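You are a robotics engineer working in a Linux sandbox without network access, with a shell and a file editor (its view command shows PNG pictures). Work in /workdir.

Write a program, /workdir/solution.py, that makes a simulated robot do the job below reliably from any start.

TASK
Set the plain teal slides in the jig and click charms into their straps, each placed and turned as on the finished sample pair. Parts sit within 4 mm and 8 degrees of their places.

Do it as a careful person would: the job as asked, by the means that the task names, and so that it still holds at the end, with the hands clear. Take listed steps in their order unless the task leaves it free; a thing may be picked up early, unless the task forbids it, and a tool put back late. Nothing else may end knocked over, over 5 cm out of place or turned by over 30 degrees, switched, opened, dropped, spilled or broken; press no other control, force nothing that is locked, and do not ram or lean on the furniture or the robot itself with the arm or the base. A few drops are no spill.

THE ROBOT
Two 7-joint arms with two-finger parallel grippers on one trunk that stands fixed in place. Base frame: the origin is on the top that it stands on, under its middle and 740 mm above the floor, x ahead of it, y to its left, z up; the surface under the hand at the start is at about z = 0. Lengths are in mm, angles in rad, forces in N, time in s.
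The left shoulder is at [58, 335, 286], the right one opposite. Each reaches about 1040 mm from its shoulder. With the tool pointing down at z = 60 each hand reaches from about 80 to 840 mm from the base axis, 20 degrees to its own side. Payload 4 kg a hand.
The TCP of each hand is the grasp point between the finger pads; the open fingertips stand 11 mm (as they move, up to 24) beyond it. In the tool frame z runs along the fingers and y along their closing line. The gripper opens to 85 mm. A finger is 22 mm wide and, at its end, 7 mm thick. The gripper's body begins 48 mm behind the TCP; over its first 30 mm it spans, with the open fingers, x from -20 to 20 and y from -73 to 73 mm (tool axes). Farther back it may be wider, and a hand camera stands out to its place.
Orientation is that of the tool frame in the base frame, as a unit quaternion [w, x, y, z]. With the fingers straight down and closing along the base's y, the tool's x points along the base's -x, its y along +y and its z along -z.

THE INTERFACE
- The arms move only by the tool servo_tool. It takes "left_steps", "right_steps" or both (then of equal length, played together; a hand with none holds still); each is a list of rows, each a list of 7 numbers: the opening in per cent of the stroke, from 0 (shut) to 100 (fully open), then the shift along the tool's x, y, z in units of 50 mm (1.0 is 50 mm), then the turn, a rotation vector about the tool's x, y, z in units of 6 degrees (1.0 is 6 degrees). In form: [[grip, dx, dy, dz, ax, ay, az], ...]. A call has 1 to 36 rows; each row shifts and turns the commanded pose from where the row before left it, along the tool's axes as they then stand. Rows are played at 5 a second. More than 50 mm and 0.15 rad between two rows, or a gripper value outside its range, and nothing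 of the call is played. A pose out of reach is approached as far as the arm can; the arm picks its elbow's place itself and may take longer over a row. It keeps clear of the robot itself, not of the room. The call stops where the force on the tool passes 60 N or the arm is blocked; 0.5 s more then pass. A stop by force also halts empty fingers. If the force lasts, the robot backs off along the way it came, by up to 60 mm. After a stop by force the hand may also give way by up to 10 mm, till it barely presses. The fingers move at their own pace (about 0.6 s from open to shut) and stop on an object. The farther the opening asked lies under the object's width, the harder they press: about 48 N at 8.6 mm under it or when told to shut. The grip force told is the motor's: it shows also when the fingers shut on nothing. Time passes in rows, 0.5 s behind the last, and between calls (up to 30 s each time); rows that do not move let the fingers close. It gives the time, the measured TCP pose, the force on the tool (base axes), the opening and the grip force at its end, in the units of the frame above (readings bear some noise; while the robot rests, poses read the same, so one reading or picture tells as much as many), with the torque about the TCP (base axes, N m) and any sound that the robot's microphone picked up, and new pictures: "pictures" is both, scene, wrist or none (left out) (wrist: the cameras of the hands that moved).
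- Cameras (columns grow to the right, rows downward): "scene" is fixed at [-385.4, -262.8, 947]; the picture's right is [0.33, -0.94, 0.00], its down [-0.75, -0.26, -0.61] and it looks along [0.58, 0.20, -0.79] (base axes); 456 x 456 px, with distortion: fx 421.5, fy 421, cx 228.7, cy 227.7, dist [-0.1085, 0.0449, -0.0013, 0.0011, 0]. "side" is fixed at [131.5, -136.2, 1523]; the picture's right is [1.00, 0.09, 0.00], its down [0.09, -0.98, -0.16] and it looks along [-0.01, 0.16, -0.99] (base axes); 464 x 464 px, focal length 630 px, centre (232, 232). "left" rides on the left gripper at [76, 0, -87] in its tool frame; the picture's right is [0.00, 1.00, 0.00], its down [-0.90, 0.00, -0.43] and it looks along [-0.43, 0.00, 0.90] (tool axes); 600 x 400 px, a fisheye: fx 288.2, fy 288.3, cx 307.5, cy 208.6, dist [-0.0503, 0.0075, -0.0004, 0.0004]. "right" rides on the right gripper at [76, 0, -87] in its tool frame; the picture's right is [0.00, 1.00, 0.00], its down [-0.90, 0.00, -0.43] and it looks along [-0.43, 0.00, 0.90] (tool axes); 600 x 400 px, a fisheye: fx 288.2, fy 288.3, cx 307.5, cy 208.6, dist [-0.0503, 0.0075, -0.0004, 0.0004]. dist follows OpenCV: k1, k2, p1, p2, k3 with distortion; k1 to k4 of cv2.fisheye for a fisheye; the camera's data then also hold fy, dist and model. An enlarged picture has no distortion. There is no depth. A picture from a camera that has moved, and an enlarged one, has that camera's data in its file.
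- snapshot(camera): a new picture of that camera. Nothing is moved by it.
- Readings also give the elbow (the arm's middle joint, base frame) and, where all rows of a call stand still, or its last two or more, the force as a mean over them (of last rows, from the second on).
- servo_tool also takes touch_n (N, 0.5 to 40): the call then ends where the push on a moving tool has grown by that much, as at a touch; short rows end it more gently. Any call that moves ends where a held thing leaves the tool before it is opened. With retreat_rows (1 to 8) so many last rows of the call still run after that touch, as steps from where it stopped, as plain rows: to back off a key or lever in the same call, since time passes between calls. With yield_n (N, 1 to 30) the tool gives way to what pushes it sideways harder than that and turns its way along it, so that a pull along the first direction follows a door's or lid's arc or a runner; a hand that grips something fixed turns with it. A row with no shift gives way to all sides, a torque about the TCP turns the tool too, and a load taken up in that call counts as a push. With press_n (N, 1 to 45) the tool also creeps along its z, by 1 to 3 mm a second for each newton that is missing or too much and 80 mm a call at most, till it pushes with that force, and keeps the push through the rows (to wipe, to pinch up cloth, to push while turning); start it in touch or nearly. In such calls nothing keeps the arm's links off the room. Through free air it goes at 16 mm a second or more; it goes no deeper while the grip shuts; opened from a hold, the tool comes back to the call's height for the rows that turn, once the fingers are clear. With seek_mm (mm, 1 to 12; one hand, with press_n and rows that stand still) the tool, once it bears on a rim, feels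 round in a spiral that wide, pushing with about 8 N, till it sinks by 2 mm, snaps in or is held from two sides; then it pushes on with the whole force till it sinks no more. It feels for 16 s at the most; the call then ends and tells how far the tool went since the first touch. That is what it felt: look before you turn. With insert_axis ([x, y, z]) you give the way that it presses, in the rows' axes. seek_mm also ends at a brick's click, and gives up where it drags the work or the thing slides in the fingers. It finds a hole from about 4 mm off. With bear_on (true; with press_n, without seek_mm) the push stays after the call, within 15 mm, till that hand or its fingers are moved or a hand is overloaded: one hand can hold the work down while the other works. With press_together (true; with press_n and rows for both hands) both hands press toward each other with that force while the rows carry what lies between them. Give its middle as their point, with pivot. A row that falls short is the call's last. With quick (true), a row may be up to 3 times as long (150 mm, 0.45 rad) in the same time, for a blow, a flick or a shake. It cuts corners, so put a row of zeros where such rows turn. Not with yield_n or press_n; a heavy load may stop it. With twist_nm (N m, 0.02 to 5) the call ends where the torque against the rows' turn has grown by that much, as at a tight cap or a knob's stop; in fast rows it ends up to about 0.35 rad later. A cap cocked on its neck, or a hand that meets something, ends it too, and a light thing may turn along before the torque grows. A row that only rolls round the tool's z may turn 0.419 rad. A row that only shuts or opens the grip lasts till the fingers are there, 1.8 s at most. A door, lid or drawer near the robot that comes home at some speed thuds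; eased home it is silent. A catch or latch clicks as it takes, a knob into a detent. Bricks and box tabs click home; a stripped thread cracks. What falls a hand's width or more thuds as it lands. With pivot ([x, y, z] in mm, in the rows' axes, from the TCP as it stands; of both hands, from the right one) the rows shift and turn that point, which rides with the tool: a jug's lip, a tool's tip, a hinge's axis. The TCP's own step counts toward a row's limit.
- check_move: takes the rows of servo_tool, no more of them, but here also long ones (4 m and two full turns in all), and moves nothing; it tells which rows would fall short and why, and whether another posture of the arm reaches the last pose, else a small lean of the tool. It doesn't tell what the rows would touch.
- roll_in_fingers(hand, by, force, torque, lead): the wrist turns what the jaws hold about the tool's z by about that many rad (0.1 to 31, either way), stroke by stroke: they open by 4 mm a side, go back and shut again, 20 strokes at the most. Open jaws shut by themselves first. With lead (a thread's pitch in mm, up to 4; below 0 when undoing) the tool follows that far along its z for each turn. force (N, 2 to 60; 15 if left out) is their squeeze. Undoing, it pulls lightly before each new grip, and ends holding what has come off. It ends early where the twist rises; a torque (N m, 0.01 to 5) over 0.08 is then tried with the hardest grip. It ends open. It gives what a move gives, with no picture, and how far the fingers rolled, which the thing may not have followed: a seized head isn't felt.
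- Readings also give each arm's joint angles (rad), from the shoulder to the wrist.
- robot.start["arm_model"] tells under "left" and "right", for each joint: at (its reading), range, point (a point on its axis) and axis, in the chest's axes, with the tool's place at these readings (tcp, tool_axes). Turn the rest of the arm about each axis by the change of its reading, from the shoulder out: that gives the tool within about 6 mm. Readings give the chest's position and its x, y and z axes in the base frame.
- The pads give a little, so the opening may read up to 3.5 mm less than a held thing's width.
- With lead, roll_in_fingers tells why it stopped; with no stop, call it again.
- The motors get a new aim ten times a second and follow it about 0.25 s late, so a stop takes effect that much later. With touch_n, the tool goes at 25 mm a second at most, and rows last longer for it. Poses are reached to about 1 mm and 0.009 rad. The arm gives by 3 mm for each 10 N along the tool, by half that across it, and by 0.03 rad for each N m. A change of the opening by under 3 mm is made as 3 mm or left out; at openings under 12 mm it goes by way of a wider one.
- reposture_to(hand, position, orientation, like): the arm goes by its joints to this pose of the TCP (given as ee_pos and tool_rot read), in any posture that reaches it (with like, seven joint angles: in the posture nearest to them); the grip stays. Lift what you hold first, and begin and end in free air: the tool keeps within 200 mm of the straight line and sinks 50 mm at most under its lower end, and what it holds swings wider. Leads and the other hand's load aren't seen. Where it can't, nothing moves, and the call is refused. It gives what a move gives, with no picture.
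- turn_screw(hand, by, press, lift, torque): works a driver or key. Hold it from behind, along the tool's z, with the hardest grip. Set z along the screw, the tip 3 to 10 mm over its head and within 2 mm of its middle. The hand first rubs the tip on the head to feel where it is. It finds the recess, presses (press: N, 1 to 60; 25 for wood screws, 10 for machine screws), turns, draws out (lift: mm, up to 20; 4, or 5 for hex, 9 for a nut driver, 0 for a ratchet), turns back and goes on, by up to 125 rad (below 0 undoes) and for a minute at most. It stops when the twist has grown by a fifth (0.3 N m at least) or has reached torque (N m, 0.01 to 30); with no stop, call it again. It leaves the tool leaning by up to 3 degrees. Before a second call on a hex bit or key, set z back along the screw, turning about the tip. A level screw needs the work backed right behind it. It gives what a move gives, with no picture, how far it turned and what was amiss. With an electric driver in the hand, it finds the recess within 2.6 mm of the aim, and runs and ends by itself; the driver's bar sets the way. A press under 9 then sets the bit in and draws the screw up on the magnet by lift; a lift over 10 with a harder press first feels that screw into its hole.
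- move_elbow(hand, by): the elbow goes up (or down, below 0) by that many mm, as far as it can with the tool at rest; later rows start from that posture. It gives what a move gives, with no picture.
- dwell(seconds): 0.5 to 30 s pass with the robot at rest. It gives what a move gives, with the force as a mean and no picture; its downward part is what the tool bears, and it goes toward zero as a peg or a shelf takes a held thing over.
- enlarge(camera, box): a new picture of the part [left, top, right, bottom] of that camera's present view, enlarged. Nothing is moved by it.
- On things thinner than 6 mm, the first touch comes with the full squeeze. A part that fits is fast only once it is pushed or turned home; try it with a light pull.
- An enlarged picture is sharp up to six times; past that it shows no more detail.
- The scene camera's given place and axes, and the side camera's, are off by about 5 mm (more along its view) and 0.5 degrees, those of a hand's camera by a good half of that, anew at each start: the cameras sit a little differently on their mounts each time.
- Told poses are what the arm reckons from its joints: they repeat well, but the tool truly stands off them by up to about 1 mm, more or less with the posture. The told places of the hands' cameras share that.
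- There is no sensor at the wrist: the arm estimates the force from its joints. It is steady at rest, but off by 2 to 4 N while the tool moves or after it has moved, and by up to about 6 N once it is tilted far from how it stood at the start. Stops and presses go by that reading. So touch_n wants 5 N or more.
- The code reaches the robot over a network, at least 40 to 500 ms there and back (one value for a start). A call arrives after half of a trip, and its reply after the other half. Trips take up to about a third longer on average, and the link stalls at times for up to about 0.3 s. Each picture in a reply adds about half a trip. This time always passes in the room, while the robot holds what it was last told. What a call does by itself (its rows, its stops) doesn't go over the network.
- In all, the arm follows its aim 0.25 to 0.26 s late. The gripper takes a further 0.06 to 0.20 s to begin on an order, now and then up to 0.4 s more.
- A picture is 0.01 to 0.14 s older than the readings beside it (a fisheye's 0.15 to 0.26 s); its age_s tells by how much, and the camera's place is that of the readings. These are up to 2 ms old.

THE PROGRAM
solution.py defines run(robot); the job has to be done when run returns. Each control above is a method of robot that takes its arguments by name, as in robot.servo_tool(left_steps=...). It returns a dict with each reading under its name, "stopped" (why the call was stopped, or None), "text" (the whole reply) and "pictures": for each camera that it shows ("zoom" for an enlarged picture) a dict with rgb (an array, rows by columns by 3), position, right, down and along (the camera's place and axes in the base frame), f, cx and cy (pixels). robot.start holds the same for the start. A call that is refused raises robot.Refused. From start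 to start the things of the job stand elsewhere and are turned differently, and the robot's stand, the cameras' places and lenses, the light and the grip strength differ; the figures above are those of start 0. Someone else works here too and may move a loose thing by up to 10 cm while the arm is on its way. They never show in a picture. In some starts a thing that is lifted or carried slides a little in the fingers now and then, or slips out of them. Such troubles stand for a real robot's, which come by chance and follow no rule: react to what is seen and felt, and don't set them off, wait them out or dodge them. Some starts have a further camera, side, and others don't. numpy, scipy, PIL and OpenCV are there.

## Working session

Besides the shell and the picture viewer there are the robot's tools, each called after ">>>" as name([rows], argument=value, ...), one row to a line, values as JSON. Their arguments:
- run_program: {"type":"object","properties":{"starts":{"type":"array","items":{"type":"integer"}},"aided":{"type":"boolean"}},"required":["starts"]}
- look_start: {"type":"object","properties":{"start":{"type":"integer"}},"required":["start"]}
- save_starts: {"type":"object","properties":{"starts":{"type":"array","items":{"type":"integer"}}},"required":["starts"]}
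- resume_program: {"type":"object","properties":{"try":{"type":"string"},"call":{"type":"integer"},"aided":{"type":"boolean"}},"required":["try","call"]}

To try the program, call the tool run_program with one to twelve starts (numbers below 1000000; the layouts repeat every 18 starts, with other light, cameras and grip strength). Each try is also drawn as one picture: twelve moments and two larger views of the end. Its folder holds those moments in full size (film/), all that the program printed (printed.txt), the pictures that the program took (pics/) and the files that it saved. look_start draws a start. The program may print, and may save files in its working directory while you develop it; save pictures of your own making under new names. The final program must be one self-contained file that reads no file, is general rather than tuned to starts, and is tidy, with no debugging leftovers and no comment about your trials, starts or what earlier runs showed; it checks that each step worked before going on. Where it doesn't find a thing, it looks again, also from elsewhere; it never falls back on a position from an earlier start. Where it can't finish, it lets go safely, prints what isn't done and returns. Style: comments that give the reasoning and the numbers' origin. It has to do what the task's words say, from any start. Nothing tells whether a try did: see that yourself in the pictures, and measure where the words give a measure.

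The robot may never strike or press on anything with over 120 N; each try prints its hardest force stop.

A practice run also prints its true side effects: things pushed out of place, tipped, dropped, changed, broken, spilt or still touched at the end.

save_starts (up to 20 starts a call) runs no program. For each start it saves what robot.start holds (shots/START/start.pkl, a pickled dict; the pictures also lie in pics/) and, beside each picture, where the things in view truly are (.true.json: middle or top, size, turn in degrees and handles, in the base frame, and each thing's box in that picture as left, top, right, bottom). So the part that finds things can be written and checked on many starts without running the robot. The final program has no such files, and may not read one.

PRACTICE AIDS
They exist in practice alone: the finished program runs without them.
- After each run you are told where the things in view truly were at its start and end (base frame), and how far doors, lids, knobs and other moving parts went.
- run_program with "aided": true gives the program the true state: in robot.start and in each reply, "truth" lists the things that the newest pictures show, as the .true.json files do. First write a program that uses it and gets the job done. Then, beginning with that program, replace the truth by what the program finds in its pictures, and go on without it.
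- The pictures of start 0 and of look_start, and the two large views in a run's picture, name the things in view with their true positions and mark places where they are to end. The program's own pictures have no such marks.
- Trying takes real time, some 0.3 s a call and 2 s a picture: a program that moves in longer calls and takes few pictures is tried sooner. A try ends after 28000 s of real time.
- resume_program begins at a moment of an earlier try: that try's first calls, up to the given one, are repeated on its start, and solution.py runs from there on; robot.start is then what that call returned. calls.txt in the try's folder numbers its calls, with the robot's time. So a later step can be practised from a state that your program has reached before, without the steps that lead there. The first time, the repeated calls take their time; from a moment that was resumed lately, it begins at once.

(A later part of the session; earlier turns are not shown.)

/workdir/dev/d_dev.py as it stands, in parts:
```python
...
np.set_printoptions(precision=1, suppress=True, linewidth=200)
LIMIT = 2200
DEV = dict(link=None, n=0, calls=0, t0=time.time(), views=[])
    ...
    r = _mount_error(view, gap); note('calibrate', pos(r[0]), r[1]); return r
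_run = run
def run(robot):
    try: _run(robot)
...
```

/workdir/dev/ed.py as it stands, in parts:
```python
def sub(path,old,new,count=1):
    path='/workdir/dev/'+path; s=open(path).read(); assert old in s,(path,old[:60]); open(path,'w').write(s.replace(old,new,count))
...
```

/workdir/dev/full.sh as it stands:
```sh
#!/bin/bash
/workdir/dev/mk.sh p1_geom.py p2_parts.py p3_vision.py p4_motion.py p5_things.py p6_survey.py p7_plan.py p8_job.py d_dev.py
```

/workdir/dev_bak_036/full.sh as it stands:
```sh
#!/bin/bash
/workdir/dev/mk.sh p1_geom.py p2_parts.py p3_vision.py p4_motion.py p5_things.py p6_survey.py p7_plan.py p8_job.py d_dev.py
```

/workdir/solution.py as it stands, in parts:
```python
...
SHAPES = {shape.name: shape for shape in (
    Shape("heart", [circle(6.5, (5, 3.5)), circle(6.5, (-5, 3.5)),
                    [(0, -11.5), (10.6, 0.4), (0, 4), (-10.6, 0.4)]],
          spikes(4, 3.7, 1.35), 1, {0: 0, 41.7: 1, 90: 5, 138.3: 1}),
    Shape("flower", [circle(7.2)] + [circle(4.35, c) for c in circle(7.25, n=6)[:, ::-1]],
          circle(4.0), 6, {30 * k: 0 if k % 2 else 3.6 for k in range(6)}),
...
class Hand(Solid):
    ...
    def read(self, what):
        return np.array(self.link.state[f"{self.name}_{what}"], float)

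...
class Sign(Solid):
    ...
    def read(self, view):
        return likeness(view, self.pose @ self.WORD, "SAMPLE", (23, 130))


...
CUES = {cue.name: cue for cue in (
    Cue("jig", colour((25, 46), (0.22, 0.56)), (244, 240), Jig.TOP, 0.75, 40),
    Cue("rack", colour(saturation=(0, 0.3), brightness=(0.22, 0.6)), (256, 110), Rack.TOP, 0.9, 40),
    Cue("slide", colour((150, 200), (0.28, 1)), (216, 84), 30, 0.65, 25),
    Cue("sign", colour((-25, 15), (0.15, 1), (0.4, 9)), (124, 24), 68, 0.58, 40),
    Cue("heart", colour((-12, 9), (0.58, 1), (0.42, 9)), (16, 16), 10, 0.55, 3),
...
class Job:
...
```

```bash
cd /workdir && cat dev/p2_parts.py | sed -n 1,200p; cat dev/p3_vision.py
```

```text
# ---------------------------------------------------------------------------------------------
# The gripper and the parts.  Sizes are from the robot's description, or were measured on
# enlarged pictures from the hand cameras.
# ---------------------------------------------------------------------------------------------

STROKE = 85.0       # the gripper's widest opening
SPARE = 7.0         # the fingers open this much wider than what they take
PAD_HALF = 11.0     # half a finger's width
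DOWN = np.diag([-1.0, 1.0, -1.0])   # fingers straight down, closing along the base's y


def fingertip(gap):
    """How far the tips stand beyond the TCP: they swing on 57.5 mm links, from 11 to 24.5 mm."""
    return np.sqrt(57.5 ** 2 - (gap / 2 - 5.5) ** 2) - 33


def gripper_boxes(gap):
    """The hand as boxes (low corner, high corner) in the tool frame; the first four are thin."""
    h, tip = gap / 2, fingertip(gap)
    finger = [((-PAD_HALF, h, tip - 37.5), (PAD_HALF, h + 7.5, tip)),     # pad
              ((-7.5, h + 6, tip - 40), (7.5, h + 13.5, tip - 6)),        # its backing
              ((-15, h + 1, tip - 60), (15, h + 33, tip - 39)),           # knuckle
              ((-20, min(h, 10), -92), (20, max(66, h + 33), -55))]       # links
    both = [box for (a, b) in finger
            for box in ((a, b), ((a[0], -b[1], a[2]), (b[0], -a[1], b[2])))]
    return np.array(both + [((-20, -42, -102), (20, 42, -48)),            # palm
                            ((-56, -17, -123), (-30, 17, -84)),           # connector
                            ((35, -15, -125), (98, 15, -83)),             # camera
                            ((30, -45, -170), (76, 45, -134))])           # wrist module


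def box_skin(low, high, step):
    axes = [np.linspace(a, b, int(np.ceil((b - a) / step)) + 1) for a, b in zip(low, high)]
    points = grid(*axes)
    return points[box_distance(points, low, high) > -1e-6]


@lru_cache(maxsize=None)
def gripper_skin(gap):
    """Rows [x, y, z, margin] on the hand: the fingers need little room, the rest gets more."""
    boxes = gripper_boxes(gap)
    fingers = np.vstack([box_skin(*box, 5.5) for box in boxes[:4]])
    body = np.vstack([box_skin(*box, 17) for box in boxes[4:]]
                     + [at_height(circle(38, n=14), z) for z in range(-102, -230, -25)])
    return np.vstack([at_height(fingers, 0), at_height(body, 4)])


def pad_edges(gap):
    """The edges of both pads that a hand's own camera sees sharply, in the tool frame."""
    h, tip, x = gap / 2, fingertip(gap), PAD_HALF
    lines = np.array([[(x, h + 1.54, tip - 36), (x, h + 1.54, tip - 6)],      # light strip, inside
                      [(x, h + 6.57, tip - 36), (x, h + 6.57, tip - 14)],     # and outside
                      [(x, h + 2, tip - 37.5), (x, h + 6, tip - 37.5)],       # its rear end
                      [(x - 1, h + 1, tip - 1.94), (x - 1, h + 6, tip - 1.94)],   # rounded tip
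                      [(-x, h, tip - 34), (-x, h, tip - 6)]])                 # far edge
    return edges_of([*lines, *(lines * (1, -1, 1))], 0.7, closed=False)


def spikes(n, outer, inner):
    """A star's outline, with one point up."""
    return circle(1, n=2 * n)[:, ::-1] * np.tile([outer, inner], n)[:, None]


HEAD = 9.0          # thickness of a charm's head
PEG = 8.0           # length of the peg under it
PEG_RADIUS = 3.0    # it tapers to 1.8 mm over its last 2 mm
EMBLEM = 0.7        # the emblem stands this far out of the face
MIDDLE = EZ * HEAD / 2


def sphere(n):
    """Evenly spread directions."""
    z, angle = np.linspace(-1, 1, 2 * n + 1)[1::2], np.arange(n) * np.pi * (3 - 5 ** 0.5)
    return at_height(np.column_stack([np.cos(angle), np.sin(angle)]) * np.sqrt(1 - z * z)[:, None], z)


SIGHTS = sphere(200)


class Outline:
    """A flat figure made of polygons, with a table of the signed distance from its border."""

    def __init__(self, pieces, half, scale, rounding=0.0):
        self.half, self.scale = half, scale     # the table's reach in mm, and its cells per mm
        cells = np.zeros((2 * half * scale + 1,) * 2, np.uint8)
        for piece in pieces:
            corners = np.round((np.array(piece) + half) * scale * 16).astype(np.int32)
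            cv2.fillPoly(cells, [corners], 1, shift=4)
        if rounding:
            disc = cv2.getStructuringElement(cv2.MORPH_ELLIPSE, (2 * round(rounding * scale) + 1,) * 2)
            cells = cv2.morphologyEx(cells, cv2.MORPH_OPEN, disc)
        inside, outside = (cv2.distanceTransform(c, cv2.DIST_L2, 0) for c in (cells, 1 - cells))
        self.table = (outside - inside) / scale

    def border(self, level=0.0):
        """The line at that distance from the border, counter-clockwise."""
        inside = (self.table < level).astype(np.uint8)
        contour = cv2.findContours(inside, cv2.RETR_EXTERNAL, cv2.CHAIN_APPROX_NONE)[0][0]
        return gaussian_filter1d(contour[::-1, 0] / self.scale - self.half, 2, 0, mode="wrap")

    def distance(self, xy):
        near = np.clip(xy, -self.half, self.half)
        cell = np.round((near + self.half) * self.scale).astype(int)
        return self.table[cell[..., 1], cell[..., 0]] + norm(xy - near)


class Shape:
    """A kind of charm.  Its frame: origin where the peg meets the head, z out of the face."""

    def __init__(self, name, pieces, emblem, symmetry, grips, rounding=0.0):
        self.name, self.symmetry, self.grips = name, symmetry, grips
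        self.figure = Outline(pieces, 16, 20, rounding)
        self.outline = self.figure.border()
        self.rim, heading = along(self.outline, 0.2)
        heading = unit(np.roll(self.rim, -1, 0) - np.roll(self.rim, 1, 0))
        self.outward = heading[:, ::-1] * (1, -1)
        self.bend = np.arccos(np.clip(np.sum(np.roll(heading, 2, 0) * np.roll(heading, -2, 0), 1),
                                      -1, 1))
        self.corners = (self.bend > 0.9) & (self.bend == maximum_filter1d(self.bend, 9, mode="wrap"))
        self.emblem = np.array(emblem)
        self.fixed_edges = np.vstack([
            edges_of([at_height(self.outline, z) for z in (0, HEAD)], 1.0),
            edges_of([at_height(self.emblem, HEAD + EMBLEM), at_height(circle(1.8), -PEG),
                      at_height(circle(PEG_RADIUS), 0)], 1.0)])
        self.skin = np.vstack([at_height(self.rim[::8], z) for z in (0, HEAD / 2, HEAD)]
                              + [at_height(circle(r, n=8), z)
                                 for r, z in ((1.8, -PEG), (PEG_RADIUS, 2 - PEG), (PEG_RADIUS, -3))]
                              + [at_height(self.emblem[::4], HEAD + EMBLEM)])

    def distance(self, points):
        """Signed distance (roughly) of points in the charm's frame from the charm."""
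        xy, z = points[..., :2], points[..., 2]
        head = np.maximum(self.figure.distance(xy), np.abs(z - HEAD / 2) - HEAD / 2)
        radius = np.interp(z, (-PEG, 2 - PEG), (1.8, PEG_RADIUS))
        return np.minimum(head, np.maximum(norm(xy) - radius, np.abs(z + PEG / 2 - 1) - PEG / 2 - 1))

    def face(self, scale):
        """Points on the face: its outline, shrunk."""
        return at_height(scale * self.rim[::8], HEAD)

    def edges_from(self, eye):
        """Creases and outlines that can be seen from a point given in the charm's frame."""
        facing = np.sum(self.outward * (eye[:2] - self.rim), 1) > 0
        upright = self.corners | ((facing != np.roll(facing, 1)) & (self.bend < 0.9))
        upright &= ~np.roll(upright, 1) & ~np.roll(upright, 2)
        walls = [(*xy, z, 0, 0, 1) for xy in self.rim[upright] for z in np.arange(1, HEAD)]
        side = np.cross(unit(eye * (1, 1, 0) + 1e-6), EZ)
        peg = edges_of([[s * 1.8 - PEG * EZ, s * PEG_RADIUS + (2 - PEG) * EZ, s * PEG_RADIUS]
                        for s in (side, -side)], 1.0, closed=False)
        e = np.vstack([self.fixed_edges, peg, np.reshape(walls, (-1, 6))])
        sight = unit(eye - e[:, :3])
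        steps = np.array([0.5, 1, 1.7, 2.5, 3.5, 5, 6.5, 8, 10, 12, 14, 17, 20])
        clear = self.distance(e[:, None, :3] + sight[:, None] * steps[:, None]).min(1) > -0.17
        return e[clear & (norm(np.cross(sight, e[:, 3:])) > 0.3)]

    @cached_property
    def looks(self):
        """For each line of sight, 80 of the edges that it shows, about the head's middle."""
        seen = [self.edges_from(200 * sight) for sight in SIGHTS]
        picks = [e[np.linspace(0, len(e) - 1, 80).astype(int)] for e in seen]
        return np.array(picks) - np.r_[MIDDLE, 0, 0, 0]

    @cached_property
    def attitudes(self):
        """All ways in which it can be turned, 15 degrees apart."""
        leans = np.array([turn(np.cross(EZ, sight), np.arccos(sight[2])) for sight in SIGHTS])
        spins = np.linspace(0, 2 * np.pi / self.symmetry, -(-24 // self.symmetry), endpoint=False)
        return (leans[:, None] @ turn(EZ, spins)).reshape(-1, 3, 3)

    def edges(self, view, pose):
        return self.edges_from(carry(inv(pose), view.eye[None])[0])


# Last come the closing lines (degrees from the charm's x) on which flat pads hold a head
# squarely, each with half the distance between the points that a pad touches there.  Where that
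# is 0 the head is held between two bulges, which is less sure.
SHAPES = {shape.name: shape for shape in (
    Shape("heart", [circle(6.5, (5, 3.5)), circle(6.5, (-5, 3.5)),
                    [(0, -11.5), (10.6, 0.4), (0, 4), (-10.6, 0.4)]],
          spikes(4, 3.7, 1.35), 1, {0: 0, 41.7: 1, 90: 5, 138.3: 1}),
    Shape("flower", [circle(7.2)] + [circle(4.35, c) for c in circle(7.25, n=6)[:, ::-1]],
          circle(4.0), 6, {30 * k: 0 if k % 2 else 3.6 for k in range(6)}),
    Shape("star", [spikes(5, 14.15, 6.98)],
          circle(3.05), 5, {18 * k: 6.8 if k % 2 else 0 for k in range(10)}, rounding=1.2),
    Shape("fish", [circle(np.array([8.95, 7.1]), (2.5, 0)), [(-11.45, 6.35), (-11.45, -6.35), (-4, 0)]],
          circle(1.9, (5.95, 1.75)), 1, {0: 1, 90: 1}))}

# A slide's frame: origin under its middle, x towards the toes.  The outline is that of the rim
# round the jig's left pocket, as rows [x, outer side, inner side]; a sole is 8.7 mm smaller.
RIM = np.array([(-116.4, 1, -1), (-114.7, 16.5, -15.5), (-110, 26.2, -25.3), (-102.5, 33.2, -32.2),
                (-88, 39.2, -38.3), (-72, 41.4, -40.5), (-44, 41.4, -39.9), (-27, 43.7, -40.8),
                (0, 47.6, -45.3), (23, 50.2, -49.4), (50, 51.1, -51.2), (75, 47.7, -49.4),
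                (90, 42, -44.6), (100, 35.2, -38.8), (110, 23.5, -27.8), (114, 14, -19), (116.2, 0, -4)])
FOOT = Outline([np.vstack([RIM[:, :2], RIM[::-1, ::2]])], 125, 4)
SOLE = -8.7
STRAP_TOP = 60.0
STRAP_ENDS = (-2.3, 68.5)
HOLES = at_height(grid((15, 51), (-15, 15)), STRAP_TOP)
HOLE_RADIUS = 3.35
# ---------------------------------------------------------------------------------------------
# Pictures
# ---------------------------------------------------------------------------------------------

def camera_pose(picture):
    axes = np.column_stack([picture[k] for k in ("right", "down", "along")])
    return pose_of(Rotation.from_matrix(axes).as_matrix(), picture["position"])


class View:
    """An enlarged (so undistorted) picture, with the pose of the camera that took it."""

    def __init__(self, picture, pose):
        self.rgb = cv2.GaussianBlur(picture["rgb"].astype(np.float32), (0, 0), 0.7)
        self.f, self.centre = picture["f"], np.array([picture["cx"], picture["cy"]]) - 0.5
        self.pose = pose

    @property
    def eye(self):
        return pos(self.pose)

    def pixel(self, points):
        local = (points - self.eye) @ rot(self.pose)
        return local[..., :2] / np.maximum(local[..., 2:], 1e-3) * self.f + self.centre

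    def ray(self, pixel):
        return unit(rot(self.pose) @ np.r_[pixel - self.centre, self.f])

    def shows(self, points):
        uv = self.pixel(points)
        return np.all((uv > 2) & (uv < np.array(self.rgb.shape[1::-1]) - 3), -1)

    def colours(self, points):
        """The picture's colours at a two-dimensional array of points."""
        uv = self.pixel(points).astype(np.float32)
        return cv2.remap(self.rgb, uv[..., 0], uv[..., 1], cv2.INTER_LINEAR,
                         borderMode=cv2.BORDER_REPLICATE)

    @cached_property
    def white(self):
        """The table's colour; in a wide view, that is most of what is light."""
        sound = self.rgb[self.rgb.max(2) < 250]     # burnt-out spots have lost their colour
        return np.median(sound[sound.min(1) >= np.percentile(sound.min(1), 60)], 0)

    def hsv(self, points, white=None):
        """Hue (-60 to 300 degrees), saturation and brightness; by default against the table."""
        rgb = self.colours(points) / (white or self.white) * self.shows(points)[..., None]
        hue, saturation, brightness = cv2.split(cv2.cvtColor(rgb.astype(np.float32), cv2.COLOR_RGB2HSV))
        return (hue + 60) % 360 - 60, saturation, brightness


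class EdgeMap:
    """How near each spot of a picture is to an edge, for eight directions, in coarse cells."""

    BORDER = 12     # empty cells round it, so that shifted outlines stay inside

    def __init__(self, view, cell):
        self.view, self.cell = view, cell       # cell: in pixels
        fine = cv2.resize(view.rgb, None, fx=3 / cell, fy=3 / cell, interpolation=cv2.INTER_AREA)
        gx, gy = (cv2.Scharr(fine, cv2.CV_32F, *d) / 16 for d in ((1, 0), (0, 1)))
        xx, xy, yy = (np.mean(a * b, 2) for a, b in ((gx, gx), (gx, gy), (gy, gy)))
        strength = np.hypot(xx - yy, 2 * xy)
        angle, strength = np.arctan2(2 * xy, xx - yy) + np.pi, strength / (strength + 9 ** 2)
        layers = []
        for k in range(8):
            layer = strength * np.maximum(np.cos(angle - k * np.pi / 4), 0) ** 2
            layer = cv2.GaussianBlur(cv2.dilate(layer, np.ones((3, 3))), (0, 0), 1.2)
            layers.append(np.pad(layer[1::3, 1::3], self.BORDER))
        self.layers = np.array(layers, np.float32)

    def match(self, points, directions, reach):
        """Slides each set of edges by up to reach cells; gives its best score and shift (px)."""
        uv = self.view.pixel(points)
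        du, dv = np.moveaxis(self.view.pixel(points + directions) - uv, -1, 0)
        layer = np.round(np.arctan2(dv, du) * 8 / np.pi).astype(int) % 8
        width = 2 * reach + 1
        windows = sliding_window_view(self.layers, (width, width), (1, 2))
        corner = np.floor((uv + 0.5) / self.cell).astype(int) + self.BORDER - reach
        u, v = np.moveaxis(np.clip(corner, 0, np.array(windows.shape[2:0:-1]) - 1), -1, 0)
        total = sum(windows[layer[:, i], v[:, i], u[:, i]] for i in range(u.shape[1]))
        total = total.reshape(len(points), -1) / u.shape[1]
        best = total.argmax(1)
        return total.max(1), (np.column_stack([best % width, best // width]) - reach) * self.cell


def meeting_point(views, pixels):
    """The point nearest to one ray from each view."""
    across = [np.eye(3) - np.outer(ray, ray) for ray in map(View.ray, views, pixels)]
    return np.linalg.solve(sum(across), sum(a @ view.eye for a, view in zip(across, views)))


def find_edges(view, points, directions, reach):
    """Looks across each expected edge for a step in colour, up to reach mm away.

    Returns the direction searched, the step's offset along it, and its contrast in grey levels.
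    """
    across = unit(np.cross(points - view.eye, directions))
    pixel = np.median(norm(points - view.eye)) / view.f
    step = max(reach / 10, 0.7 * pixel)
    n = max(3, round(reach / step))
    s = np.arange(-n - 1, n + 2) * step
    line = points[:, None] + across[:, None] * s[:, None]
    profile = sum(view.colours(line + directions[:, None] * k * step) for k in (-1.5, 0, 1.5)) / 3
    contrast = norm(profile[:, 2:] - profile[:, :-2]) / 3 ** 0.5
    peak = (contrast[:, 1:-1] >= contrast[:, :-2]) & (contrast[:, 1:-1] >= contrast[:, 2:])
    nearness = np.exp(-(s[2:-2] / (n * step)) ** 2)
    k = np.argmax(peak * contrast[:, 1:-1] / (contrast[:, 1:-1] + 15) * nearness, 1) + 1
    i = np.arange(len(points))
    a, b, c = contrast[i, k - 1], contrast[i, k], contrast[i, k + 1]
    offset = s[k + 1] + step * np.clip((c - a) / np.maximum(4 * b - 2 * a - 2 * c, 1e-6), -1, 1)
    return across, offset, b * peak[i, k - 1] * view.shows(points)


def fit_pose(edges, views, pose, reaches, doubt=(20, 1.0), prior=None):
    """Moves a pose until the thing's edges lie on those in the pictures.

    edges(view, pose) gives the edges that this view should show, in the thing's frame.  The
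    search narrows by reaches (mm).  doubt is how far the prior pose may be off (mm, rad; one
    number each, or one per axis).  Returns the pose and the share of the edges that was found.
    """
    prior = pose if prior is None else prior
    stiffness = np.r_[np.ones(3) / np.square(doubt[0]), np.ones(3) / np.square(doubt[1])]
    share = 0.0
    for reach in reaches:
        rows, offsets, weights = [], [], []
        for view in views:
            e = edges(view, pose)
            if len(e) < 4:
                continue
            points = carry(pose, e[:, :3])
            across, offset, contrast = find_edges(view, points, e[:, 3:] @ rot(pose).T, reach)
            rows.append(np.hstack([across, np.cross(points - pos(pose), across)]))
            offsets.append(offset)
            weights.append(contrast ** 2 / (contrast ** 2 + 5 ** 2))    # grain gives 1 to 3 levels
        if not rows:
            return pose, 0.0
        J, b, w0 = np.vstack(rows), np.concatenate(offsets), np.concatenate(weights)
        back = np.r_[pos(prior) - pos(pose), rotvec(rot(prior) @ rot(pose).T)]
        x = np.zeros(6)
        for scale in reach * np.array([0.8, 0.4, 0.3]):
            w = w0 / (1 + ((b - J @ x) / scale) ** 2) ** 2 / max(scale, 0.3) ** 2
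            x = np.linalg.solve(J.T * w @ J + np.diag(stiffness), J.T @ (w * b) + stiffness * back)
        share = np.mean((w0 > 0.4) & (np.abs(b - J @ x) < reach / 2))
        pose = pose_of(from_rotvec(x[3:]) @ rot(pose), pos(pose) + x[:3])
    return pose, share


def mount_error(view, gap):
    """Where a hand's camera really sits, from how it sees its own pads; and how well they fit.

    The view has the camera's told pose in the tool frame.  That is off by some millimetres, most
    of all along the line of sight.
    """
    edges, near = pad_edges(gap), EdgeMap(view, view.f / 130)
    offsets = grid(*[np.arange(-n, n + 0.1, step) for n, step in ((8, 0.8), (8, 0.8), (16, 2))])
    offsets = offsets @ rot(view.pose).T
    score = near.match(edges[::2, :3] + offsets[:, None], edges[::2, 3:], 0)[0]
    fits = [fit_pose(lambda *_: edges, [view], shift(*offset), (1, 0.6, 0.4, 0.4), (6, 0.008), np.eye(4))
            for offset in offsets[np.argsort(-score)[:12]]]
    pads, share = max(fits, key=lambda fit: fit[1])
    return inv(pads @ view.pose) @ view.pose, share


def likeness(view, pose, word, size):
    """How well the print round a pose's origin matches a word of that height and length; x is up.

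    The right word gives about 0.8, anything else less than 0.4.
    """
    place = at_height(grid(np.arange(34, -34, -1) / 32, np.arange(84, -84, -1) / 128) * size, 0)
    ink = -view.colours(carry(pose, place).reshape(68, -1, 3))[..., 1]
    ink -= cv2.GaussianBlur(ink, (0, 0), 10)
    letters = cv2.putText(np.zeros((120, 500), np.uint8), word, (10, 90), 0, 3, 255, 11)
    x, y, w, h = cv2.boundingRect(letters)
    letters = cv2.resize(letters[y:y + h, x:x + w], (128, 32), interpolation=cv2.INTER_AREA)
    return cv2.matchTemplate(ink, letters.astype(np.float32), cv2.TM_CCOEFF_NORMED).max()


def search_flat(edges, view, centre, z):
    """Tries a thing that stands level at height z at all turns near a point; the best fit first."""
    yaws = rad(np.arange(0, 360, 3))
    poses = flat_pose(*centre[:2], z, yaws)
    e, distance = edges(view, poses[0]), norm(view.eye - centre)
    near = EdgeMap(view, 3 * view.f / distance)
    score, by = near.match(carry(poses, e[:, :3]), carry(pose_of(rot(poses)), e[:, 3:]), 8)
    fits = []
    for _ in range(4):
        i = np.argmax(score)
        ray = view.ray(view.pixel(centre) + by[i])
        pose = moved(poses[i], view.eye + ray * (centre - view.eye)[2] / ray[2] - centre)
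        fits.append(fit_pose(edges, [view], pose, (6, 4, 2.5, 1.5, 1.5), ((20, 20, 0.01), (1e-4, 1e-4, 0.2))))
        score[np.abs(wrap(yaws - yaws[i])) < rad(12)] = 0
    return sorted(fits, key=lambda fit: -fit[1])


def search_charm(shape, views, centre, upright=False):
    """Tries a shape in all attitudes within 8 mm of a point; gives the likeliest fits."""
    R, total, spots = shape.attitudes, 0, []
    if upright:
        R = turn(EZ, rad(np.arange(0, 360, 10)))
    for view in views:
        e = shape.looks[np.argmax((view.eye - centre) @ R @ SIGHTS.T, 1)]
        near = EdgeMap(view, view.f / norm(view.eye - centre))
        score, by = near.match(carry(pose_of(R, centre), e[..., :3]), carry(pose_of(R), e[..., 3:]), 8)
        total, spots = total + score, spots + [by + view.pixel(centre)]
    fits = []
    for _ in range(2 if upright else 8):
        i = np.argmax(total)
        pose = pose_of(R[i], meeting_point(views, [spot[i] for spot in spots]) - R[i] @ MIDDLE)
        fits.append(fit_pose(shape.edges, views, pose, (2.5, 1.5, 1, 0.6)))
        total[np.einsum("nij,ij->n", R, R[i]) > 1 + 2 * np.cos(rad(25))] = 0
    return fits
```

```bash
cd /workdir && python - <<'E'
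exec(open('dev/ed.py').read())
sub('d_dev.py','_run = run\n','''class Dumper(pickle.Pickler):
    def persistent_id(self, o):
        if isinstance(o, type) and globals().get(o.__name__) is o and o.__name__ not in ('suppress', 'partial', 'Rotation'): return ('cls', o.__name__)
        if o is DEV['link'].robot: return ('robot', '')
        if isinstance(o, Shape): return ('shape', o.name)
        if isinstance(o, Cue): return ('cue', o.name)
        if isinstance(o, View) and not DEV.get('with_views'): return ('none', '')
def dump(job, label, **more):
    DEV['n'] += 1
    if DEV['n'] <= 14:
        with open('state_%d_%s.pkl' % (DEV['calls'], label), 'wb') as f: Dumper(f).dump(dict(job=job, truth=DEV.get('truth'), **more))
_recover = Job.recover
def recover(self):
    try: dump(self, 'recover')
    except Exception as e: note('dump failed', repr(e))
    return _recover(self)
Job.recover = recover
_run = run
''')
E
cat dev/ed.py; cat > dev/ld.py <<'E'
"""exec this: load(path) gives a dumped state (job, truth) with the current dev parts."""
import sys,pickle,time,os
os.environ['OMP_NUM_THREADS']=os.environ['OPENBLAS_NUM_THREADS']='1'
for p in 'p1_geom p2_parts p3_vision p4_motion p5_things p6_survey p7_plan p8_job'.split():
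    exec(compile(open(f'/workdir/dev/{p}.py').read(),f'/workdir/dev/{p}.py','exec'))
np.set_printoptions(precision=2,suppress=True,linewidth=200)
def note(*a): print(*[getattr(x,'name',type(x).__name__) if isinstance(x,Solid) else x for x in a])
def keep(*a): pass
class Loader(pickle.Unpickler):
    def persistent_load(self,p):
        k,n=p
        return {'cls':lambda:globals()[n],'shape':lambda:SHAPES[n],'cue':lambda:CUES[n]}.get(k,lambda:None)()
def load(path): return Loader(open(path,'rb')).load()
E
dev/full.sh; sed -i 's/^LIMIT = 2200/LIMIT = 1700/' solution.py; tail -30 solution.py
```

```text
def sub(path,old,new,count=1):
    path='/workdir/dev/'+path; s=open(path).read(); assert old in s,(path,old[:60]); open(path,'w').write(s.replace(old,new,count))
def cut(path,a,b,new):
    path='/workdir/dev/'+path; s=open(path).read(); i=s.index(a); j=len(s) if b is None else s.index(b,i); open(path,'w').write(s[:i]+new+s[j:])
    except Trouble:
        note('    thought', pos(thing.pose)); truth(thing.name.split()[0]); raise
Job.confirm = confirm
_mount_error = mount_error
def mount_error(view, gap):
    r = _mount_error(view, gap); note('calibrate', pos(r[0]), r[1]); return r
class Dumper(pickle.Pickler):
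    def persistent_id(self, o):
        if isinstance(o, type) and globals().get(o.__name__) is o and o.__name__ not in ('suppress', 'partial', 'Rotation'): return ('cls', o.__name__)
        if o is DEV['link'].robot: return ('robot', '')
        if isinstance(o, Shape): return ('shape', o.name)
        if isinstance(o, Cue): return ('cue', o.name)
        if isinstance(o, View) and not DEV.get('with_views'): return ('none', '')
def dump(job, label, **more):
    DEV['n'] += 1
    if DEV['n'] <= 14:
        with open('state_%d_%s.pkl' % (DEV['calls'], label), 'wb') as f: Dumper(f).dump(dict(job=job, truth=DEV.get('truth'), **more))
_recover = Job.recover
def recover(self):
    try: dump(self, 'recover')
    except Exception as e: note('dump failed', repr(e))
    return _recover(self)
Job.recover = recover
_run = run
def run(robot):
    try: _run(robot)
    except Exception: traceback.print_exc(); print(traceback.format_exc())
    finally:
        note('real', round(time.time() - DEV['t0']), 'cpu', round(time.process_time()))
        pickle.dump(DEV['views'], open('views.pkl', 'wb'))
```

>>> run_program(starts=[102], aided=true)

```text
start 102: the program ran to its end; ended at 1449 s after 620 calls; force stops 0; side effects: none; picture: runs/039_start102/film.png
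truly, at the start (base frame, mm): plain teal left-foot slide middle [296.0, 173.0, 30.0], turned -90.0 degrees; plain teal right-foot slide middle [284.0, 38.0, 30.0], turned 83.0 degrees; star charm middle [78.0, -191.0, 9.0], turned -73.0 degrees; heart charm middle [15.0, -250.0, 8.0], turned 178.0 degrees; fish charm middle [121.0, -122.0, 7.0], turned 2.0 degrees; flower charm middle [235.0, -288.0, 9.0], turned 121.0 degrees; flower charm middle [438.0, -352.0, 9.0], turned 111.0 degrees; star charm middle [54.0, -438.0, 9.0], turned 158.0 degrees; heart charm middle [228.0, -479.0, 11.0], turned 68.0 degrees; fish charm middle [453.0, -478.0, 7.0], turned 79.0 degrees; finished left-foot sample middle [525.0, -102.0, 38.0], turned -90.0 degrees; cloud charm middle [365.0, -386.0, 15.0], turned -150.0 degrees; sample sign middle [534.0, -375.0, 46.0], turned -90.0 degrees; finished right-foot sample middle [525.0, -208.0, 38.0], turned -90.0 degrees; leaf charm middle [315.0, -335.0, 15.0], turned -75.0 degrees; charm rack middle [265.0, -360.0, 7.0], turned -90.0 degrees
truly, at the end (base frame, mm): plain teal left-foot slide middle [259.0, -103.0, 39.0], turned -91.0 degrees; plain teal right-foot slide middle [259.0, -209.0, 39.0], turned -89.0 degrees; star charm middle [310.0, -88.0, 70.0], turned -19.0 degrees; heart charm middle [273.0, -194.0, 70.0], turned -89.0 degrees; fish charm middle [274.0, -223.0, 70.0], turned -92.0 degrees; flower charm middle [273.0, -118.0, 70.0], turned 149.0 degrees; flower charm middle [309.0, -193.0, 70.0], turned 149.0 degrees; star charm middle [54.0, -438.0, 9.0], turned 158.0 degrees; heart charm middle [309.0, -119.0, 70.0], turned -90.0 degrees; fish charm middle [274.0, -88.0, 70.0], turned -92.0 degrees
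 549  1166 refit fish charm [ 1.  -0.5  0.5] [ 0.7  0.5 -0.1] 0.89 93 [0 0]
 552  1172 shut 1.44 5.9 41.5
 555  1180 take fish charm left 1.96 lean 45.0 width 14.2
 559  1190 refit fish charm [1.6 0.7 0.5] [-0.2  0.7 -0.1] 0.95 149 [2.8 0. ]
 562  1195 shut 0.67 14.0 43.8
 571  1215 refit fish charm [-0.1  0.6  0.3] [ 0.   2.2 -0.5] 0.86 110 [1.4 2.4]
 572  1215 refit right slide [1.2 1.4 0. ] [-0.  -0.   0.7] 1.0 52 [0 0]
 574  1219 insert short 1.33 [-0.4  0.6  3. ] [0. 0. 0.]
 577  1222 refit fish charm [ 0.2 -0.5 -0.1] [ 0.1 -0.2 -2.5] 0.91 150 [0 0]
 577  1222 offset 1.2 2.5
 582  1229 press 20 [ 0.3 -1.2 -1.2] [-1.2  6.7 19.8] 0
 583  1231   > servo_tool None ['heard: snap']
 583  1231 press 28 [ 0.2 -1.  -2.4] [-2.7  9.4 27.4] 1
 584  1233 ===== the star charm on the right slide
 589  1270 inspect left [  54.  -435.4    8.1] 240
Setback: the fingers find no room round the star charm.
 592  1301 inspect left [  54.  -435.4    8.1] 240
Setback: the fingers find no room round the star charm.
 595  1333 inspect left [  54.  -435.4    8.1] 240
Setback: the fingers find no room round the star charm.
 598  1364 inspect left [  54.  -435.4    8.1] 240
Setback: the fingers find no room round the star charm.
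 601  1396 inspect left [  54.  -435.4    8.1] 240
Setback: the fingers find no room round the star charm.
 606  1431 inspect left [  54.  -435.4    8.1] 240
Setback: the fingers find no room round the star charm.
 609  1434 inspect left [ 258.3 -207.    37. ] 135
 609  1434 refit right slide [-0.  -1.5 -0. ] [ 0.  -0.   0.2] 0.93 414 [0 0]
 609  1434 refit Jig [0.1 0.  0. ] [-0. -0.  0.] 0.8 372 [0 0]
 609  1434 misfit right slide [-1.1 -1.4  0. ] 1.1 abs [ 258.3 -208.5    9. ] [ 260.4 -154.1   -0. ]
 609  1434     truth plain teal right-foot slide [259.0, -209.0, 39.0] -89.0 0
 612  1436 inspect left [ 258.5 -101.2   37. ] 135
 612  1436 refit left slide [ 0.5 -1.6 -0. ] [ 0.  -0.  -0.1] 0.92 470 [0 0]
 612  1436 refit Jig [-0.5 -0.9 -0. ] [ 0. -0. -0.] 0.88 349 [0 0]
 612  1436 misfit left slide [-0.1 -0.8  0. ] -0.89 abs [ 259.  -102.8    9. ] [ 260. -155.   -0.]
 612  1436     truth plain teal left-foot slide [259.0, -103.0, 39.0] -91.0 0
 618  1441 strap [70.  70.7 74.4 72.2] flower charm fish charm heart charm star charm
 618  1441 check heart [[0.9 0.7]]
 618  1441 check flower [[0.6 0.1]]
 618  1441 check star [[0.7 0. ]]
 618  1441 check fish [[0.8 1.7]]
Not done: the star charm on the right slide is not clicked in.
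 620  1449 real 2886 cpu 753
```

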